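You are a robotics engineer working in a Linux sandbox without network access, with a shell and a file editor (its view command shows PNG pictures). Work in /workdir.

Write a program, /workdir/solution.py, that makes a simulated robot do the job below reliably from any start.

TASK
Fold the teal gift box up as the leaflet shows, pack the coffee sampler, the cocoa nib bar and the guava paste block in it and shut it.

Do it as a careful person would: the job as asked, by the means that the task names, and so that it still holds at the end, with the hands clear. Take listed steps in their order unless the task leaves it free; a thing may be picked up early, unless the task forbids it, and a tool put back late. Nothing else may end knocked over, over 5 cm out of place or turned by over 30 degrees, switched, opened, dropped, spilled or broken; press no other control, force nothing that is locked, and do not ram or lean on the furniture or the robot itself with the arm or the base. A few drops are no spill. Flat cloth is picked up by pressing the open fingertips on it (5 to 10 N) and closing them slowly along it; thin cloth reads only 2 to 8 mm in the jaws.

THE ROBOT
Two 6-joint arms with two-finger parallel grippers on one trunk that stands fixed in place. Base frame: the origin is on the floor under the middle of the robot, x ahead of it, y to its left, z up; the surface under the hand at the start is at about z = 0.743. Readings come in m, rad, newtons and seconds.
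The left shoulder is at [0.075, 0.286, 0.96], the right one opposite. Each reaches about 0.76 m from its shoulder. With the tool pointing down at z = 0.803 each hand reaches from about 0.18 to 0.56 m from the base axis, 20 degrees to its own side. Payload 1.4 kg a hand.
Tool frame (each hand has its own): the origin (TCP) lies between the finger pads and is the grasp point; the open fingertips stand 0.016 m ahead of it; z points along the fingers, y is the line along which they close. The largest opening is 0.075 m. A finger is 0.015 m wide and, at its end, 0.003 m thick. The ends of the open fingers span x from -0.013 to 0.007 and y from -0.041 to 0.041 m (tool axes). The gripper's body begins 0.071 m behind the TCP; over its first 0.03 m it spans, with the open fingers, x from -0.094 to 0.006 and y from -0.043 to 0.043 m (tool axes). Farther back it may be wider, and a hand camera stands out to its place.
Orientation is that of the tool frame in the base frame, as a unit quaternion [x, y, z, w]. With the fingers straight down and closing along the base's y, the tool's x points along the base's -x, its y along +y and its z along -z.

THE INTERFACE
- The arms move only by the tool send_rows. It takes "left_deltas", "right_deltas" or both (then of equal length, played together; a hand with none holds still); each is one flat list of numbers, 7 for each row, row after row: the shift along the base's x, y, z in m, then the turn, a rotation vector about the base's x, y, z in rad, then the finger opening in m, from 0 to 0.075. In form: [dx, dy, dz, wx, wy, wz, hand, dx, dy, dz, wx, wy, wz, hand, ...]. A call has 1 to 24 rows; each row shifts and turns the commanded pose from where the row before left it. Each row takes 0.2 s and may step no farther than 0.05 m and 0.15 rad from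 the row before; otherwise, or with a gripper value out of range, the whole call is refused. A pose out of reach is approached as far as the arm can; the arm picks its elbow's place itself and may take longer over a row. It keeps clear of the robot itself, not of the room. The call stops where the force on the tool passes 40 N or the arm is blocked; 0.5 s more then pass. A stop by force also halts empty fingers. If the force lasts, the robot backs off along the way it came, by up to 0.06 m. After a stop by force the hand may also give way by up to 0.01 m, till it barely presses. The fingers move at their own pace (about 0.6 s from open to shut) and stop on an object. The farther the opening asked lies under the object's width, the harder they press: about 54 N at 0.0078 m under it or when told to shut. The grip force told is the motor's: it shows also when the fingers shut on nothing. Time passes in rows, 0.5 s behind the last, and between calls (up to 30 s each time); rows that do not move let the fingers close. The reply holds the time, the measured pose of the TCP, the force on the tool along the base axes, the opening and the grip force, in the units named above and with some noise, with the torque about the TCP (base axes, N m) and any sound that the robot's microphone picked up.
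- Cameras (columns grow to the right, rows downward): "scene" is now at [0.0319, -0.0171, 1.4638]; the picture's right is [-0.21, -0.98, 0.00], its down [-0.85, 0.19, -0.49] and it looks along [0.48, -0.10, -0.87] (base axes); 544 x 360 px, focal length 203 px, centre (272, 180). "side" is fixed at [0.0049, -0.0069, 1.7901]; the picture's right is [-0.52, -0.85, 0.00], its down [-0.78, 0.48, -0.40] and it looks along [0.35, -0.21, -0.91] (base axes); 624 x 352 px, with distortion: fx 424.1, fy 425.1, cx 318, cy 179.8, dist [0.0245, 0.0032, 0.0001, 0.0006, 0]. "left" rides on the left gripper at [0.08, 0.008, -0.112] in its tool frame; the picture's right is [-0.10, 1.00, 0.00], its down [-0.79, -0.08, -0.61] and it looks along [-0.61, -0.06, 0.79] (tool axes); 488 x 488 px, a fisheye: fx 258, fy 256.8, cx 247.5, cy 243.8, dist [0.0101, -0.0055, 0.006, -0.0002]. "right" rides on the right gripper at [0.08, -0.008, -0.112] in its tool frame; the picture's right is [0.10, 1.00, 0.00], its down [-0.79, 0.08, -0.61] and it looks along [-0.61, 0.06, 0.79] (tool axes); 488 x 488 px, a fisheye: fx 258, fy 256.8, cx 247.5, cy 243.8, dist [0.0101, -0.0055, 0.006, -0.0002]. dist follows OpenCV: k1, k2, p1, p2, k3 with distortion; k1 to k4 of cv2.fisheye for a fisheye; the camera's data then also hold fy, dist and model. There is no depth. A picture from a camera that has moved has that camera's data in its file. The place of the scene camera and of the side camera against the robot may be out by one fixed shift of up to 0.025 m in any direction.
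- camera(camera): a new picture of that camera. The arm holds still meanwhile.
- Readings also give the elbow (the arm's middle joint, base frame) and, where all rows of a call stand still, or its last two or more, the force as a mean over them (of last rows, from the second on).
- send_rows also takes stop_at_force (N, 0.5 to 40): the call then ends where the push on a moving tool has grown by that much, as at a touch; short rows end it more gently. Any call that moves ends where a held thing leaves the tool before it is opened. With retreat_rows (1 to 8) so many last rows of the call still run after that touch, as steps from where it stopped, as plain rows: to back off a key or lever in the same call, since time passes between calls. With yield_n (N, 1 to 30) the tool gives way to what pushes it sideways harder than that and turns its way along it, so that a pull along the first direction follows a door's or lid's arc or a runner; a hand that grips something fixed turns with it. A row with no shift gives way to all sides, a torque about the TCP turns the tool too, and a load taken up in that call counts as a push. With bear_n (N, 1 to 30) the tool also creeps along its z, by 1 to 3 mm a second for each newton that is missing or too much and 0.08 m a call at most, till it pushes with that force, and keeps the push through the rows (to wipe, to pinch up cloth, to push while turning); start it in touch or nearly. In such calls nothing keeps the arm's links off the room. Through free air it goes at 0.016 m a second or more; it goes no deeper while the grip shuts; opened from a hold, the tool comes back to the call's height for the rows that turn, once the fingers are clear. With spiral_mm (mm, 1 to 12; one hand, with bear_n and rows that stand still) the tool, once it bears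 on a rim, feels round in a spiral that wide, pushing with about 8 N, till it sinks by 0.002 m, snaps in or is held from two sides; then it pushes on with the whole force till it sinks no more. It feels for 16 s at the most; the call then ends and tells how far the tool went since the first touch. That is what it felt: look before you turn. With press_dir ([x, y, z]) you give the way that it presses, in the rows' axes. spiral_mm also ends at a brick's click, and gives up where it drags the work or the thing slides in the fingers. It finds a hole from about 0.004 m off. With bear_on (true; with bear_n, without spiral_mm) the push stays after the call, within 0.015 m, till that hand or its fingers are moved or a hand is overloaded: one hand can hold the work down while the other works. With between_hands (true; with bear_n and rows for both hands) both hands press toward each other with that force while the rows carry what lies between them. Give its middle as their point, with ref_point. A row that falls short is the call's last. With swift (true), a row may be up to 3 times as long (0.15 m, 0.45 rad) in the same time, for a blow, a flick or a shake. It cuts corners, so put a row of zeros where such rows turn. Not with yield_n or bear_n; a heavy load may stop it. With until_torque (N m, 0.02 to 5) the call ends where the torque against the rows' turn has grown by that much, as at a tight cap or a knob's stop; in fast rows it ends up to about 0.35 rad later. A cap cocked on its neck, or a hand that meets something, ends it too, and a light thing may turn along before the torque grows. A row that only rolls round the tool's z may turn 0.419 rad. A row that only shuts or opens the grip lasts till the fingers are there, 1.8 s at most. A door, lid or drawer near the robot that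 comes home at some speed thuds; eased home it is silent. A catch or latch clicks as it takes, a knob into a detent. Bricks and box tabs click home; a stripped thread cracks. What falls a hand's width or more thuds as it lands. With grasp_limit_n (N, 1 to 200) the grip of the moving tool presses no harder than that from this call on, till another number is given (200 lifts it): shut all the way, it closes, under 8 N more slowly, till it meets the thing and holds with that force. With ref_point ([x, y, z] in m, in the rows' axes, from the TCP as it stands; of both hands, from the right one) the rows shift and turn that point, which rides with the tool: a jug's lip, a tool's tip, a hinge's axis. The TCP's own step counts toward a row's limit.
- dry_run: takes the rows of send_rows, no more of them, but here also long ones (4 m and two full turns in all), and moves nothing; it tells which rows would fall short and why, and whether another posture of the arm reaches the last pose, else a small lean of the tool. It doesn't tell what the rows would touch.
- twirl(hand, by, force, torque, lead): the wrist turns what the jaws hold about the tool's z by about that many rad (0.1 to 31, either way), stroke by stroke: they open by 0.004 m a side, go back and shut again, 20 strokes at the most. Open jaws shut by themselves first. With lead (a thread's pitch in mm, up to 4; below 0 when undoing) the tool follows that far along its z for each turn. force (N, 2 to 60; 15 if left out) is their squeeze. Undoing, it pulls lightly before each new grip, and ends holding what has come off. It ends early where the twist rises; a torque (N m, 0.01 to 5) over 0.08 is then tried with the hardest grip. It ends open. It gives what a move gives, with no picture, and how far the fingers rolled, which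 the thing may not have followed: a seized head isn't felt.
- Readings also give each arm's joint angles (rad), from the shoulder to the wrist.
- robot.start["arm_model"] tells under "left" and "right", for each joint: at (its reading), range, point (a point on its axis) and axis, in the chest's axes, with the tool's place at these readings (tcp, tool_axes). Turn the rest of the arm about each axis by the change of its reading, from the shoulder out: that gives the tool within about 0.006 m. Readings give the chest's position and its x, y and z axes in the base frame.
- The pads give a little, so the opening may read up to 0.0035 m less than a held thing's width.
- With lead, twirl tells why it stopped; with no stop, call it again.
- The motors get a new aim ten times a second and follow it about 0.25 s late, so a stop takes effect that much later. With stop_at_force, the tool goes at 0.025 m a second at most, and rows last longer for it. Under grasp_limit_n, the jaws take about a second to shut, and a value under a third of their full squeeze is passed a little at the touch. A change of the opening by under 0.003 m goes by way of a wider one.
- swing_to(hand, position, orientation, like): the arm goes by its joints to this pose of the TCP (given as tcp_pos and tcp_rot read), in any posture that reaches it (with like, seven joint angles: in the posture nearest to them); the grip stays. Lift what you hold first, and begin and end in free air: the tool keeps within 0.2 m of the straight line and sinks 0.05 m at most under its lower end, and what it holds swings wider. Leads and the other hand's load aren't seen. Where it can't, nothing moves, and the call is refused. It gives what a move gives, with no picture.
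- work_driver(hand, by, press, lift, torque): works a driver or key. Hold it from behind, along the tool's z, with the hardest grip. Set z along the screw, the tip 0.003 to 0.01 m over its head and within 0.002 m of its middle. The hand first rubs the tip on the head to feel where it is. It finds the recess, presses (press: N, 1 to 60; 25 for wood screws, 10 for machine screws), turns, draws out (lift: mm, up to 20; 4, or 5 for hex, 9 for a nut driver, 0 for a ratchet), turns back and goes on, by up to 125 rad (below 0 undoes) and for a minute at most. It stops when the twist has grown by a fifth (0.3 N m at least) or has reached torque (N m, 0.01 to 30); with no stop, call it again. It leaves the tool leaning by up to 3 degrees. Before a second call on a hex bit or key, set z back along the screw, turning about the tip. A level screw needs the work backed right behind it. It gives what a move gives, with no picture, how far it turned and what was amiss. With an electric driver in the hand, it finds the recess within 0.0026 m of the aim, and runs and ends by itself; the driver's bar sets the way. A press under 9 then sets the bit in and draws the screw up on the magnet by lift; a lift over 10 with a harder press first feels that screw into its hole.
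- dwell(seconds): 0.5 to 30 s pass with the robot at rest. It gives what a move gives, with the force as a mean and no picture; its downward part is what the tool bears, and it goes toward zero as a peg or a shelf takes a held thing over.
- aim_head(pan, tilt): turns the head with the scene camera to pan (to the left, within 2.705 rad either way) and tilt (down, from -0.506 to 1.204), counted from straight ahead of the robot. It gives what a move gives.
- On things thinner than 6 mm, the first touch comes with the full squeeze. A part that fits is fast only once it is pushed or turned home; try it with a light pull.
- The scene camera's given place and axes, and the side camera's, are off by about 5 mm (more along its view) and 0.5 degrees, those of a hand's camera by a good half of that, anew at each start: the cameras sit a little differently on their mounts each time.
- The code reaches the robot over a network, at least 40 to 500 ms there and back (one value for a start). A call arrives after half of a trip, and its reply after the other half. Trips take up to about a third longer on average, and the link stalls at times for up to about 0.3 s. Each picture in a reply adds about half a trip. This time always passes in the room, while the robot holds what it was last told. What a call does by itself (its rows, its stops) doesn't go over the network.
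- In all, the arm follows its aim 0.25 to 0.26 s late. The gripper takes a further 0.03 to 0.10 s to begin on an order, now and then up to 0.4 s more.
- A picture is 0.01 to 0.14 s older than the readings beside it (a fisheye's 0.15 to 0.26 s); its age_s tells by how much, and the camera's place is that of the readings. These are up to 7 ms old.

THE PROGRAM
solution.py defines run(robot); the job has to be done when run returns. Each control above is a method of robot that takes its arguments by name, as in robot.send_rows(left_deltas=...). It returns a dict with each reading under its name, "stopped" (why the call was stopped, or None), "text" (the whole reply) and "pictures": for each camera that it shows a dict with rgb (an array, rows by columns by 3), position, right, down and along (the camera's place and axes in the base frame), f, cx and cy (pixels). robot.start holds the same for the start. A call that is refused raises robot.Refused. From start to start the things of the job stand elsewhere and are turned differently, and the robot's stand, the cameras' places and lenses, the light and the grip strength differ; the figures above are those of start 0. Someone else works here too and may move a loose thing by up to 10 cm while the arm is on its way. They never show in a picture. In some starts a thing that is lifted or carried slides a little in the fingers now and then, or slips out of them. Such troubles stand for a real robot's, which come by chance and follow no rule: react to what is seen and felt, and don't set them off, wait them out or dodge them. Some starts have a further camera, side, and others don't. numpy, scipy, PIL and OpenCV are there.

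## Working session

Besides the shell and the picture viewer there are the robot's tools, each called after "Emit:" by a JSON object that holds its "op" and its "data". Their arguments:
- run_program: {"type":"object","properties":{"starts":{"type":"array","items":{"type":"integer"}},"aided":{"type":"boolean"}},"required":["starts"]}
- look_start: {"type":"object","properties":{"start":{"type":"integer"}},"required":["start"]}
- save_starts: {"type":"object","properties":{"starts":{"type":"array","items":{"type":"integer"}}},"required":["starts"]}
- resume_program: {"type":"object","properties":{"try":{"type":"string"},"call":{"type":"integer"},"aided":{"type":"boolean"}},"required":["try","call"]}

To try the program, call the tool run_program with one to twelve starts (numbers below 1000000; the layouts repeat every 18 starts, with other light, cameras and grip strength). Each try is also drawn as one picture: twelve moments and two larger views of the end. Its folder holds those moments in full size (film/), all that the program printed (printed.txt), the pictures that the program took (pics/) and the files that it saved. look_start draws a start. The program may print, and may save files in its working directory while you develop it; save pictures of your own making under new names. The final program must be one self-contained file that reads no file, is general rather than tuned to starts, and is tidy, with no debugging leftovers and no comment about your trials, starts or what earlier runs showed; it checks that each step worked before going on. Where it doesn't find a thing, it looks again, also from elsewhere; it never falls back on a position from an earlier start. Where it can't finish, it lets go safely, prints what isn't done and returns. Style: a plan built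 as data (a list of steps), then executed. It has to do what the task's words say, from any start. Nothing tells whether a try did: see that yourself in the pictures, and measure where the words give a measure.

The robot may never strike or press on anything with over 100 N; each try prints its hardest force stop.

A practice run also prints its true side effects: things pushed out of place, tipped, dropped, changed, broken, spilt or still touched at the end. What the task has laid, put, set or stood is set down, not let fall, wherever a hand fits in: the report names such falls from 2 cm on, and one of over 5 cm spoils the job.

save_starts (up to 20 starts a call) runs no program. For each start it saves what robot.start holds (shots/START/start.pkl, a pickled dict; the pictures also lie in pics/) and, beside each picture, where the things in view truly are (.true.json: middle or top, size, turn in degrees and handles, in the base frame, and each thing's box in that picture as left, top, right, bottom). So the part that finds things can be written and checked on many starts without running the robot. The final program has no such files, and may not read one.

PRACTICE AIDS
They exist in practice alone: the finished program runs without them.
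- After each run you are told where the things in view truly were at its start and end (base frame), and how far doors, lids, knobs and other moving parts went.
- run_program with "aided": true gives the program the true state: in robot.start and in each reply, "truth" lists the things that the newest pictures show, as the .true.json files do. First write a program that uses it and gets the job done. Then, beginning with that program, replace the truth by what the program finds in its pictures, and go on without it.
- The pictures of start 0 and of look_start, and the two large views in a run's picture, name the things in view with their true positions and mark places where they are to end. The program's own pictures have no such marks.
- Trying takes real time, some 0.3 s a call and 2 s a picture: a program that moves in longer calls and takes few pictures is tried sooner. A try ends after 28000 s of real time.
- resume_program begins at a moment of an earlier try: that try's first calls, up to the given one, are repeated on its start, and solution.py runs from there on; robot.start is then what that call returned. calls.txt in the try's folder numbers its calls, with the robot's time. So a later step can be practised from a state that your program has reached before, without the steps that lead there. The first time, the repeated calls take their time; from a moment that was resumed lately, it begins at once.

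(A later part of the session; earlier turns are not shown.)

```bash
cd /workdir; ls; wc -l src/*.py; cat dev/mk.sh; cat src/a_core.py
```

```text
__pycache__
dev
geo.py
pics
runs
shots
solution.py
src
start0
summ.py
  277 src/a_core.py
  295 src/b_see.py
   85 src/bb_things.py
  156 src/c_job.py
  170 src/d1_goods.py
  318 src/d2_walls.py
  144 src/d3_lid.py
  119 src/e_plan.py
 1564 total
#!/bin/bash
# mk.sh LAST [RUNDIR-prefix STATE]   (extra code in $X)
cd /workdir/dev; cat $(LC_ALL=C ls ../src/*.py) dbg.py $X > ../solution.py; echo "LAST = $1" >> ../solution.py
[ -n "$2" ] && python3 -c "
import base64,zlib,glob,pickle
b=open(glob.glob('/workdir/runs/$2*/state_$3.pkl')[0],'rb').read(); print('call',pickle.loads(b)['n'])
open('../solution.py','a').write('\nSTATE=%r\n'%base64.b64encode(zlib.compress(b)))"
python3 -m py_compile ../solution.py
import re
from collections import namedtuple
from functools import partial
from itertools import product

import cv2
import numpy as np
from scipy.spatial.transform import Rotation

# Lengths are in mm and the angles of poses and creases in degrees, except inside the arm model.
HANDS = ('left', 'right')
SIDE = {'left': -1, 'right': 1}
OTHER = {'left': 'right', 'right': 'left'}
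TABLE = 743.0


class Trouble(Exception):
    """A step did not work out."""


# ---------------------------------------------------------------- rotations

def turn(w):
    return cv2.Rodrigues(np.asarray(w, float))[0]


def turn_of(R):
    return Rotation.from_matrix(R).as_rotvec()


def rot_x(deg):
    return turn([np.radians(deg), 0, 0])


def rot_y(deg):
    return turn([0, np.radians(deg), 0])


def rot_z(deg):
    return turn([0, 0, np.radians(deg)])


def wrap(deg):
    return (deg + 180) % 360 - 180


def sin(deg):
    return np.sin(np.radians(deg))


def cos(deg):
    return np.cos(np.radians(deg))


def ramp(x, xs, **lists):
    return {key: np.interp(x, xs, ys) for key, ys in lists.items()}


# ---------------------------------------------------------------- the arms

DOWN = np.diag([-1.0, 1, -1])
FLANGE = np.array([[0, 0, 1.0], [0, 1, 0], [-1, 0, 0]])
UPPER_ARM, FOREARM, WRIST = 264.0, np.array([245.0, 0, 60]), 74.1
TCP = np.array([44, 0, 166.3])
LIMITS = np.array([[-2.58, 3.02], [-1.535, 2.059], [0.035, 3.054],
                   [-1.535, 1.535], [0.035, 3.106], [-2.059, 2.059]])
STIFFNESS = np.array([80, 80, 80, 10, 10, 10]) * 1e3      # N mm / rad
STICTION = np.array([4, 12, 9, 7, 7, 4]) * 1e-3           # rad


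def arm_foot(hand):
    return np.array([60, -300 * SIDE[hand], 960.0])


def forward(hand, q):
    """The tool's place and axes, and a point and the axis of each joint."""
    s, foot = SIDE[hand], arm_foot(hand)
    R1 = turn([0, 0, s * q[0]])
    shoulder = foot + 20 * R1[:, 0]
    R2 = R1 @ turn([0, q[1], 0])
    elbow = shoulder + UPPER_ARM * R2[:, 2]
    R3 = R2 @ turn([0, q[2] - np.pi / 2, 0])
    bend = elbow + R3 @ FOREARM
    R4 = R3 @ turn([0, q[3], 0])
    wrist = bend + WRIST * R4[:, 0]
    R5 = R4 @ turn([0, 0, -s * (q[4] - np.pi / 2)])
    R = R5 @ turn([s * q[5], 0, 0]) @ FLANGE
    points = np.array([foot, shoulder, elbow, bend, wrist, wrist])
    axes = np.array([[0, 0, s], R1[:, 1], R1[:, 1], R1[:, 1], -s * R4[:, 2], s * R5[:, 0]])
    return wrist + R @ TCP, R, points, axes


def inverse(hand, p, R):
    """Joint angles for a tool pose, and how far they are from the nearest limit."""
    s = SIDE[hand]
    wrist = p - R @ TCP - arm_foot(hand)
    bearing = np.arctan2(wrist[1], wrist[0])
    R1 = turn([0, 0, bearing])
    z = R1.T @ R[:, 2]
    swing = np.arcsin(np.clip(z[1], -1, 1))
    pitch = np.arctan2(-z[2], z[0])
    pitch += 2 * np.pi * (pitch < -1.5)
    u = np.hypot(wrist[0], wrist[1]) - 20 - WRIST * np.cos(pitch)
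    v = wrist[2] + WRIST * np.sin(pitch)
    fore = np.linalg.norm(FOREARM)
    c = (u * u + v * v - UPPER_ARM ** 2 - fore ** 2) / (2 * UPPER_ARM * fore)
    e = np.arccos(np.clip(c, -1, 1))
    q2 = np.arctan2(u, v) - np.arctan2(fore * np.sin(e), UPPER_ARM + fore * np.cos(e))
    q3 = e + np.arctan2(FOREARM[2], FOREARM[0])
    rest = (R1 @ turn([0, pitch, 0]) @ turn([0, 0, swing])).T @ R @ FLANGE.T
    q = np.array([s * bearing, q2, q3, pitch - q2 - q3 + np.pi / 2, np.pi / 2 - s * swing,
                  s * np.arctan2(rest[2, 1], rest[1, 1])])
    return q, min((q - LIMITS[:, 0]).min(), (LIMITS[:, 1] - q).min(), 3 * (1 - c))


def weight_torques(hand, q):
    """Rough torques (N m) of the arm's own weight about its joints."""
    p, R, points, axes = forward(hand, q)
    lumps = [((points[1] + points[2]) / 2, 1.0, 1), (points[2], 0.4, 1), ((points[2] + points[3]) / 2, 0.7, 2),
             (points[3], 0.4, 2), (points[4], 0.4, 3), (p - R @ [30, 0, 110], 0.7, 5)]
    return sum((np.cross(at - points, [0, 0, -9.81e-3 * kg]) * axes).sum(1) * (np.arange(6) <= last)
               for at, kg, last in lumps)


# The parts of an arm's error vector, with their usual values and spreads.
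ZEROS, SAG, FOOT_SHIFT, FOOT_TILT, EYE_SHIFT, EYE_TILT = (slice(a, b) for a, b in (
    (0, 6), (6, 9), (9, 12), (12, 15), (15, 18), (18, 21)))
SCALE = 21
ARM_USUAL = np.r_[[0] * 6, [0.0015] * 3, [0] * 3, 0, -0.01, 0, [0] * 6, -0.007]
ARM_SPREAD = np.r_[[0.012] * 3, 0.035, 0.035, 0.06, [0.001] * 3, [6] * 3, [0.008] * 3, [2.5] * 3, [0.005] * 3, 0.004]


def joint_errors(errors, torques):
    return errors[ZEROS] + np.r_[0, errors[SAG] * torques[1:4], 0, 0]


def true_pose(hand, q, errors, torques):
    p, R = forward(hand, q + joint_errors(errors, torques))[:2]
    tilt, foot = turn(errors[FOOT_TILT]), arm_foot(hand)
    return tilt @ (p - foot) * (1 + errors[SCALE]) + foot + errors[FOOT_SHIFT], tilt @ R


def joints_for(hand, p, R, errors):
    """The joint readings at which the tool truly has this pose, and their margin to the limits."""
    tilt, foot = turn(errors[FOOT_TILT]), arm_foot(hand)
    q, margin = inverse(hand, tilt.T @ (p - foot - errors[FOOT_SHIFT]) / (1 + errors[SCALE]) + foot, tilt.T @ R)
    q = q - joint_errors(errors, weight_torques(hand, q))
    return q, min(margin + 0.05, (q - LIMITS[:, 0]).min(), (LIMITS[:, 1] - q).min())


# A waypoint: the TCP's place and axes, the opening, the force to exert and its point in tool axes.
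Way = namedtuple('Way', 'p R grip push point', defaults=(np.zeros(3), np.zeros(3)))


def fingertip(opening, finger):
    """A fingertip in tool axes; finger is +1 or -1 along the tool's y, or 0 for the middle."""
    return np.array([-2.5, finger * opening / 2, 16])


class Arms:
    """Moves the hands through waypoints, allowing for the arms' errors, stiction and softness."""

    def __init__(self, robot):
        self.robot = robot
        self.reply = dict(robot.start)
        self.errors = {h: ARM_USUAL for h in HANDS}
        self.sent, self.joints, self.slack, self.way = {}, {}, {}, {}
        self.trim = {h: np.zeros(3) for h in HANDS}
        self.heard = 0
        for h in HANDS:
            self.restart(h, min(self.opening(h), 75))

    def reading(self, hand):
        return (np.array(self.reply[hand + '_tcp_pos']) * 1e3,
                Rotation.from_quat(self.reply[hand + '_tcp_rot']).as_matrix())

    def opening(self, hand):
        return self.reply[hand + '_grip_width'] * 1e3

    def pose(self, hand):
        q = inverse(hand, *self.reading(hand))[0]
        return true_pose(hand, q, self.errors[hand], weight_torques(hand, q))

    def restart(self, hand, grip):
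        self.sent[hand] = self.reading(hand)
        self.joints[hand] = inverse(hand, *self.sent[hand])[0]
        self.slack[hand] = np.zeros(6)
        self.way[hand] = Way(*self.pose(hand), grip)

    def margin(self, hand, *ways):
        """How far the joints stay from their limits at these waypoints."""
        return min(joints_for(hand, way.p, way.R, self.errors[hand])[1] for way in ways)

    def rows(self, hand, ways):
        (p, R), rows = self.sent[hand], []
        for way in ways:
            self.trim[hand] *= np.exp(-np.linalg.norm(way.p - self.way[hand].p) / 150)
            self.way[hand] = way
            q = joints_for(hand, way.p + self.trim[hand], way.R, self.errors[hand])[0]
            self.slack[hand] = np.clip(self.slack[hand] + 10 * (q - self.joints[hand]), -STICTION, STICTION)
            self.joints[hand] = q
            tcp, axes_now, points, axes = forward(hand, q)
            give = np.cross(axes, tcp + axes_now @ way.point - points) @ way.push / STIFFNESS
            aim = np.clip(q + self.slack[hand] + give, LIMITS[:, 0] + 0.01, LIMITS[:, 1] - 0.01)
            p_next, R_next = forward(hand, aim)[:2]
            shift, spin = p_next - p, turn_of(R_next @ R.T)
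            share = min(1, 49 / (np.linalg.norm(shift) + 1e-9), 0.149 / (np.linalg.norm(spin) + 1e-9))
            rows += [*(shift * share / 1e3), *(spin * share), np.clip(way.grip, 0, 75) / 1e3]
            p, R = p + shift * share, turn(spin * share) @ R
        self.sent[hand] = (p, R)
        return [float(x) for x in rows]

    def move(self, paths, step=30, carrying=False, **options):
        """Plays {hand: waypoints}, the hands' n-th waypoints together."""
        dense = {h: [self.way[h]] for h in paths}
        for i in range(max(map(len, paths.values()))):
            ends = {h: (dense[h][-1], path[min(i, len(path) - 1)]) for h, path in paths.items()}
            n = 1 + int(max(max(np.linalg.norm(b.p - a.p) / step, np.linalg.norm(turn_of(b.R @ a.R.T)) / min(0.11, step / 150),
                                np.linalg.norm(b.push - a.push) / 8) for a, b in ends.values()))
            for h, (a, b) in ends.items():
                spin = turn_of(b.R @ a.R.T)
                dense[h] += [Way(a.p + (b.p - a.p) * t, turn(spin * t) @ a.R, b.grip,
                                 a.push + (b.push - a.push) * t, a.point + (b.point - a.point) * t)
                             for t in np.arange(1, n + 1) / n]
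        for h in paths:
            note_margin(self, h, dense[h][1:])  #D
            if self.margin(h, *dense[h][1:]) < min(self.margin(h, dense[h][0]), 0) - 0.03:
                raise Trouble(f'the {h} hand cannot reach')
        dense = {h: ways[1:] for h, ways in dense.items()}
        while dense[h]:
            self.reply = self.robot.send_rows(**{h + '_deltas': self.rows(h, dense[h][:24]) for h in dense}, **options)
            self.heard += self.reply['text'].count('click')
            stop, done = self.reply['stopped'], 24
            short = [h for h in dense if h + ' hand out of reach' in self.reply['text']]
            if stop or short:
                dense = {**{h: [self.way[h]] * len(dense[[*dense][0]]) for h in HANDS}, **dense}
                for h in HANDS if stop else short:
                    self.restart(h, self.way[h].grip)
                if short or carrying or 'left the tool' not in stop:
                    raise Trouble(stop or f'the {short[0]} hand fell short')
                done = int(re.search(r'row (\d+)', self.reply['text'])[1])
            dense = {h: ways[done:] for h, ways in dense.items()}

    def swing(self, goals, **options):
        """Takes {hand: waypoint} through free air, turning each joint evenly."""
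        paths = {}
        for h, goal in goals.items():
            first, last = (joints_for(h, way.p, way.R, self.errors[h])[0] for way in (self.way[h], goal))
            paths[h] = [Way(*true_pose(h, q, self.errors[h], weight_torques(h, q)), goal.grip)
                        for q in np.linspace(first, last, 5)[1:-1]] + [goal]
        self.move(paths, step=45, **options)

    def miss(self, hand, way):
        """From where a waypoint's fingertip is to where it should be."""
        p, R = self.pose(hand)
        return way.p + way.R @ way.point - p - R @ way.point

    def correct(self, *hands, most=15):
        """Adds what the hands now miss their waypoints by to their later aims."""
        for h in hands:
            self.trim[h] = np.clip(self.trim[h] + self.miss(h, self.way[h]), -most, most)

    def forget(self):
        for h in HANDS:
            self.trim[h] = np.zeros(3)

    def settle(self, *hands, within=1.5, most=15):
        """Aims further until the hands have got to their last waypoints."""
        for _ in range(3):
            if max(np.linalg.norm(self.miss(h, self.way[h])) for h in hands) < within:
                break
            self.correct(*hands, most=most)
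            self.move({h: [self.way[h]] for h in hands})

    def wait(self, seconds):
        self.reply = self.robot.dwell(seconds=seconds)
        self.heard += self.reply['text'].count('click')
```

```bash
cd /workdir; cat src/c_job.py src/d1_goods.py
```

```text
# ---------------------------------------------------------------- the job

def berth(x):
    """The place straight ahead at which the box faces the robot."""
    return np.array([x, 0, -90.0])


def offset(place, goal):
    return np.r_[goal[:2] - place[:2], wrap(goal[2] - place[2])]


def drawn_back(way, mm):
    return way._replace(p=way.p - way.R[:, 2] * mm, push=np.zeros(3))


class Job:
    """What is known about the things on the table, and moves in the box's terms."""

    def __init__(self, robot):
        self.robot = robot
        self.arms = Arms(robot)
        self.sight = Sight(self.arms)
        self.goods = {}             # where each good was last seen: x, y and turn
        self.table_views = []
        self.leaflet = None         # how far ahead it stands
        self.measured = False
        self.clicked = set()        # the sides whose tabs are home

    def way(self, hand, X, Y, Z, lean=0, roll=0, nod=0, yaw=0, gap=0, finger=0, push=(0, 0, 0), grip=None,
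            place=None, floor=0):
        """A waypoint for a fingertip in the box's frame, with X counted towards the hand's own side.

        At roll 0 the fingers close along X, at roll 90 along Y; finger +1 is the outer or the far one.
        With lean the wrist goes to the hand's own side, with nod away from the lid.
        """
        s = SIDE[hand]
        origin, B = frame(self.sight.place if place is None else place)
        R = B @ rot_z(s * yaw) @ rot_x(nod) @ rot_y(s * lean) @ rot_z(90 + s * roll) @ DOWN
        point = fingertip(gap, -s * finger)
        p = origin + B @ [s * X, Y, Z] - R @ point
        lowest = p[2] + R[2] @ fingertip(0, 0) - np.abs(R[2, :2]) @ [6.5, gap / 2 + 2]
        p[2] += max(TABLE + floor - lowest, 0)
        return Way(p, R, gap if grip is None else grip, B @ np.multiply(push, [s, 1, 1]), point)

    def behind(self, hand, panel, spot, folds, force=0, off=4.5, **how):
        """A waypoint for a fingertip on the outer face of a panel, at a spot of the flat blank, pushing it."""
        mirror = np.array([SIDE[hand], 1, 1])
        R, t = folded({**self.sight.folds, **folds})[panel]
        return self.way(hand, *(mirror * (R @ (mirror * [*spot, -off]) + t)), push=mirror * R[:, 2] * force, **how)

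    def tip(self, hand, finger=0):
        """Where a fingertip is, in the terms of way()."""
        s = SIDE[hand]
        (origin, B), (p, R) = frame(self.sight.place), self.arms.pose(hand)
        return B.T @ (p + R @ fingertip(self.arms.opening(hand), -s * finger) - origin) * [s, 1, 1]

    def go(self, hand, *ways, **options):
        self.arms.move({hand: ways}, **options)

    def both(self, at, *specs, **options):
        """Both hands through the waypoints at(hand, *spec)."""
        self.arms.move({h: [at(h, *spec) for spec in specs] for h in HANDS}, **options)

    def hover(self, hands, X=270, Y=-30, Z=180, **how):
        """Swings open hands to a pose in the air beside the box."""
        x, y, _ = self.sight.place
        place = (np.clip(x, 330, 430), np.clip(y, -50, 50), -90)
        self.arms.swing({h: self.way(h, X, Y, Z, **{'gap': 75, 'place': place, 'roll': 20, **how}) for h in hands})

    def let_go(self):
        """Opens the hands where they are and takes them out of the work, each as far as it can go."""
        for h in HANDS:
            self.arms.restart(h, 75)
            self.arms.trim[h][:] = 0
        here = dict(self.arms.way)
        out = {h: drawn_back(way, 70) for h, way in here.items()}
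        moves = [{h: [here[h]] * 4 for h in HANDS}]
        for h in HANDS:
            wide = out[h]._replace(p=np.r_[out[h].p[:1], -SIDE[h] * max(240, abs(out[h].p[1])), max(out[h].p[2], TABLE + 150)])
            moves += [{h: [out[h]]}, {h: [wide._replace(p=np.r_[out[h].p[:2], wide.p[2]])]}, {h: [wide]}]
        for paths in moves:
            try:
                self.arms.move(paths, step=20)
            except Trouble as trouble:
                log('let_go', trouble)  #D

    def look(self, before, loose=(), spread=3, scene=True):
        """Finds the box's shape anew, from what it is thought to be and from what it was before."""
        sight = self.sight
        self.hover(HANDS, 165, -10, 170, lean=25, roll=80)
        views = [sight.take(h) for h in HANDS]
        fast = {f'{h} {part}': 90 for h in self.clicked for part in ('outer', 'top', 'inner', 'front ear', 'back ear')}
        sight.expect(fast)
        for wider in (False, True):
            if scene or wider:
                self.hover(HANDS, 300, -20, 170)
                views = views[:2] + [sight.take('scene')]
            sight.doubt(30, 12, {name: 25 if wider or name in loose else spread for name in FOLDS if name not in fast})
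            starts = [sight.shape.copy(), np.r_[before[:3], [fast.get(name, a) for name, a in zip(FOLDS, before[3:])]]]
            if wider:
                starts += [starts[0] + np.r_[80 * cos(a), 80 * sin(a), np.zeros(17)] for a in range(0, 360, 90)]
            fits = sight.fit(views, sight.search(views, starts), (5, 4, 3, 3))
            compare(self)  #D
            if fits:
                return
        raise Trouble('the box is not to be made out')

    def find_blank(self):
        """Finds the flat blank anywhere on the table."""
        for pan in (0, 0.5, -0.5):
            self.robot.aim_head(pan=pan, tilt=1.05)
            view = self.sight.take('scene')
            match, self.sight.place[:] = search_blank(view)
            self.sight.doubt(25, 4, {})
            if match > 0.4 and self.sight.fit([view], self.sight.shape, (8, 8, 7, 7, 4, 3), learn=True):
                log('match', round(match, 2)); compare(self)  #D
                return view
        raise Trouble('the blank is not in sight')

    def calibrate(self, poses, place):
        """Learns the arms' errors from pictures of the flat blank, taken in various postures."""
        for at, how in poses:
            self.arms.move({h: [self.way(h, *at, gap=75, place=place, **how)] for h in HANDS}, step=45)
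            for h in HANDS:
                ok = self.sight.fit([self.sight.take(h)], self.sight.shape, (35, 25, 15, 8, 5, 3, 3), learn=True)
                log('  cal', h, ok, self.sight.note)  #D

    def spot(self, view, name, around, reach, level=0, border=3):
        """Notes a good's place if the view shows it, and tells how well it matched."""
        score, middle, angle = find_good(view, name, np.r_[around[:2], TABLE + level + GOODS[name].size[2]], reach, border=border)
        log('  spot', name[:5], round(score, 2), middle[:2].round(), angle, true_good(self, name))  #D
        if score > 0.8:
            self.goods[name] = np.r_[middle[:2], angle]
        return score

    def survey(self, names):
        """Looks over the table from one pose after another, till these goods have been seen clearly."""
        best = dict.fromkeys(names, (0.8, None))
        self.table_views = []
        for X, Y, Z, roll in ((330, 30, 220, 80), (230, 0, 220, 80), (450, 30, 220, 80), (330, -60, 200, 0), (330, 120, 180, 20)):
            self.hover(HANDS, X, Y, Z, roll=roll, nod=8, place=berth(370))
            views = [self.sight.take(camera) for camera in (*HANDS, 'scene')]
            self.table_views += views
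            for name, view in product(names, views):
                score, middle, angle = find_good(view, name, np.array([420, view.at[1] * 0.8, TABLE + GOODS[name].size[2]]),
                                                 650 if view is views[2] else 380)
                best[name] = max(best[name], (score, np.r_[middle[:2], angle]), key=lambda match: match[0])
            log('survey', [(n[:5], round(s, 2), p is not None and p.round(), true_good(self, n)) for n, (s, p) in best.items()])  #D
            if len(self.table_views) > 3 and all(score > 0.86 for score, _ in best.values()):
                break
        for name, (_, place) in best.items():
            self.goods.pop(name, None)
            if place is not None:
                self.goods[name] = place


# ---------------------------------------------------------------- handling the goods

# How a good is held: the hand, the turn of the grip against the good, and the hand's nod and lean.
Hold = namedtuple('Hold', 'hand twist nod lean')

# Each good's place across the box: where it is lowered, where it is set down, and its tilt on the way.
SLOTS = {'coffee sampler': (-42, -45, 9), 'cocoa nib bar': (16, 3, 0), 'guava paste block': (52, 50, -9)}


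def at_good(job, name, hold, place, up=0, grip=75, tilt=0):
    """The waypoint at which a hand has a good that lies at this place, or so much above it."""
    width, _, height = GOODS[name].size
    lean = hold.lean + SIDE[hold.hand] * tilt
    Z = max(height - 13, 4) + abs(sin(lean)) * width / 2 + up
    return job.way(hold.hand, 0, -max(up - 60, 0) * 0.4, Z, nod=hold.nod, lean=lean, grip=grip,
                   place=(*place[:2], place[2] + hold.twist))


def best_hold(job, name, nods, goal=None):
    """The most comfortable hold with which a good can be picked up, and set down lengthwise at a goal."""
    place, rated = job.goods[name], []
    hand = 'left' if place[1] > 0 else 'right'
    for flip, skew, nod, lean in product((0, 180), (0, -12, 12, -24, 24), nods, (0,) if goal is None else (0, -8, 8, -15, 15)):
        hold = Hold(hand, flip + skew, nod, lean)
        spots = [place] if goal is None else [place, (*goal, -90 - hold.twist)]
        margin = job.arms.margin(hand, *[at_good(job, name, hold, spot, up) for spot in spots for up in (0, 55, 100)])
        if margin > 0.03:
            rated.append((min(margin, 0.25) - abs(skew) / 100 - abs(lean) / 100 - abs(nod - 25) / 600, hold))
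    return max(rated, default=(0, None))[1]


def holds(job, name, hand):
    return abs(job.arms.opening(hand) + 1.5 - GOODS[name].size[0]) < 6


def pick(job, name, choose):
    """Picks a good up, looking again till it lies where the hand expects it."""
    for _ in range(4):
        if name not in job.goods:
            job.survey([name])
        hold = name in job.goods and choose()
        if not hold:
            raise Trouble(f'the {name} is out of sight or reach')
        place = job.goods[name]
        job.arms.swing({hold.hand: at_good(job, name, hold, place, 100)})
        if job.spot(job.sight.take(hold.hand), name, place, 140) <= 0.8:
            del job.goods[name]
        elif np.abs(offset(place, job.goods[name])).max() < 20:
            break
    else:
        raise Trouble(f'the {name} was lost from sight')
    hand, at = hold.hand, partial(at_good, job, name, hold, job.goods[name])
    job.go(hand, at(40))
    job.arms.settle(hand, within=3)
    job.go(hand, at(3), step=12)
    job.go(hand, at())
    job.arms.settle(hand)
    job.go(hand, *[at(grip=0)] * 6, grasp_limit_n=30)
    rep(job, 'grip', hand)  #D
    if not holds(job, name, hand):
        raise Trouble(f'the hand missed the {name}')
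    job.arms.trim[hand][:] = 0
    job.go(hand, at(35, 0), carrying=True)
    return hold


def in_the_way(job, spot):
    """Whether a good at this spot could be touched while the box is slid about and folded."""
    place = job.sight.place
    for _ in range(8):
        goal = next_stroke(job, place)
        for share in (0, 0.5, 1):
            origin, B = frame(place + offset(place, goal) * share)
            if np.linalg.norm(origin[:2] + CARD.points @ B[:2, :2].T - spot[:2], axis=1).min() < 70:
                return True
        place = goal
    return abs(spot[1]) < (340 if spot[0] < 600 else 230)


def free_spots(job, name):
    """Spots of bare table beside the work, the best first."""
    x0, y0, _ = job.goods[name]
    u, v = np.meshgrid(np.arange(-60.0, 61, 6), np.arange(-48.0, 49, 6))
    wide = np.meshgrid(np.arange(200.0, 620, 6), np.arange(-560.0, 560, 6))
    bare = np.float32(np.max([table_map(view, *wide)[0] for view in job.table_views], 0))
    spots = []
    for x, y in product(range(290, 540, 30), np.sign(y0) * np.array([375, 410, 445, 480])):
        others = [place for other, place in job.goods.items() if other != name]
        if not in_the_way(job, (x, y)) and all(np.hypot(x - p[0], y - p[1]) > 108 for p in others):
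            share = cv2.remap(bare, np.float32(x + u - 200) / 6, np.float32(y + v + 560) / 6, cv2.INTER_LINEAR)
            own = np.hypot(x + u - x0, y + v - y0) < 65
            if np.maximum(share, own).mean() > 0.96:
                spots.append((np.hypot(x - x0, y - y0) + 0.6 * abs(x - 400), (x, y)))
    return [spot for _, spot in sorted(spots)]


PACKING_NODS = (24, 29, 34, 40)


def lies_ready(job, name):
    return name in job.goods and not in_the_way(job, job.goods[name]) and bool(best_hold(job, name, PACKING_NODS))


def set_aside(job, name):
    """Lays a good lengthwise beside the work."""
    chosen = {}

    def choose():
        for spot in free_spots(job, name)[:6]:
            chosen['spot'], hold = spot, best_hold(job, name, range(-10, 51, 10), spot)
            if hold:
                return hold

    hold = pick(job, name, choose)
    place = np.array([*chosen['spot'], -90 - hold.twist])
    hand, at = hold.hand, partial(at_good, job, name, hold, place)
    log('aside', hold, place)  #D
    job.arms.swing({hand: at(45, 0)}, carrying=True)
    job.go(hand, at(12, 0), at(0, 0), step=12, carrying=True)
    job.arms.settle(hand, within=2.5)
    job.go(hand, *[at(0)] * 4, at(40), at(100))
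    job.goods[name] = place
    if job.spot(job.sight.take(hand), name, place, 140) <= 0.8:
        del job.goods[name]


def in_box(job, name):
    """A good's X, Y and turn in the box's frame."""
    shift = offset(job.sight.place, job.goods[name])
    return np.r_[rot_z(-job.sight.place[2])[:2, :2] @ shift[:2], wrap(2 * shift[2]) / 2]


def is_packed(job, name):
    if name not in job.goods:
        return False
    X, Y, angle = in_box(job, name)
    half = np.abs(rot_z(angle)[:2, :2]) @ GOODS[name].size[:2] / 2
    return abs(X) + half[0] < 86 and abs(Y) + half[1] < 60


def pack(job, name):
    """Lays a good in its slot in the box."""
    if name in job.goods and not best_hold(job, name, PACKING_NODS):
        set_aside(job, name)
    hold = pick(job, name, lambda: best_hold(job, name, PACKING_NODS))
    hand, (entry, slot, tilt) = hold.hand, SLOTS[name]
    origin, B = frame(job.sight.place)
    slid = np.zeros(2)

    def at(X, up, grip=0):
        place = np.r_[origin[:2] + B[:2, :2] @ ([X, 2] - slid), job.sight.place[2] - hold.twist]
        return at_good(job, name, hold, place, up + 3, grip, tilt)

    job.arms.swing({hand: at(SIDE[hand] * 250, 45)}, carrying=True)
    job.go(hand, at(SIDE[hand] * 190, 90), carrying=True)
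    job.go(hand, at(entry, 90), at(entry, 66), carrying=True)
    job.arms.settle(hand)
    rep(job, 'over', hand); snap(job, hand, 'over')  #D
    job.go(hand, at(entry, 27), step=15, carrying=True)
    job.arms.settle(hand)
    job.go(hand, at(entry, 4), at(slot, 2), at(slot, 0), step=8, carrying=True)
    rep(job, 'down', hand)  #D
    gap = GOODS[name].size[0] + 6
    job.go(hand, *[at(slot, 0, gap)] * 3, at(slot + 27 * sin(tilt), 27, gap), step=10)
    job.go(hand, at(slot + 60 * sin(tilt), 107, gap))
    del job.goods[name]
    job.spot(job.sight.take(hand), name, origin, 70, level=3, border=0)
    job.hover([hand])
```

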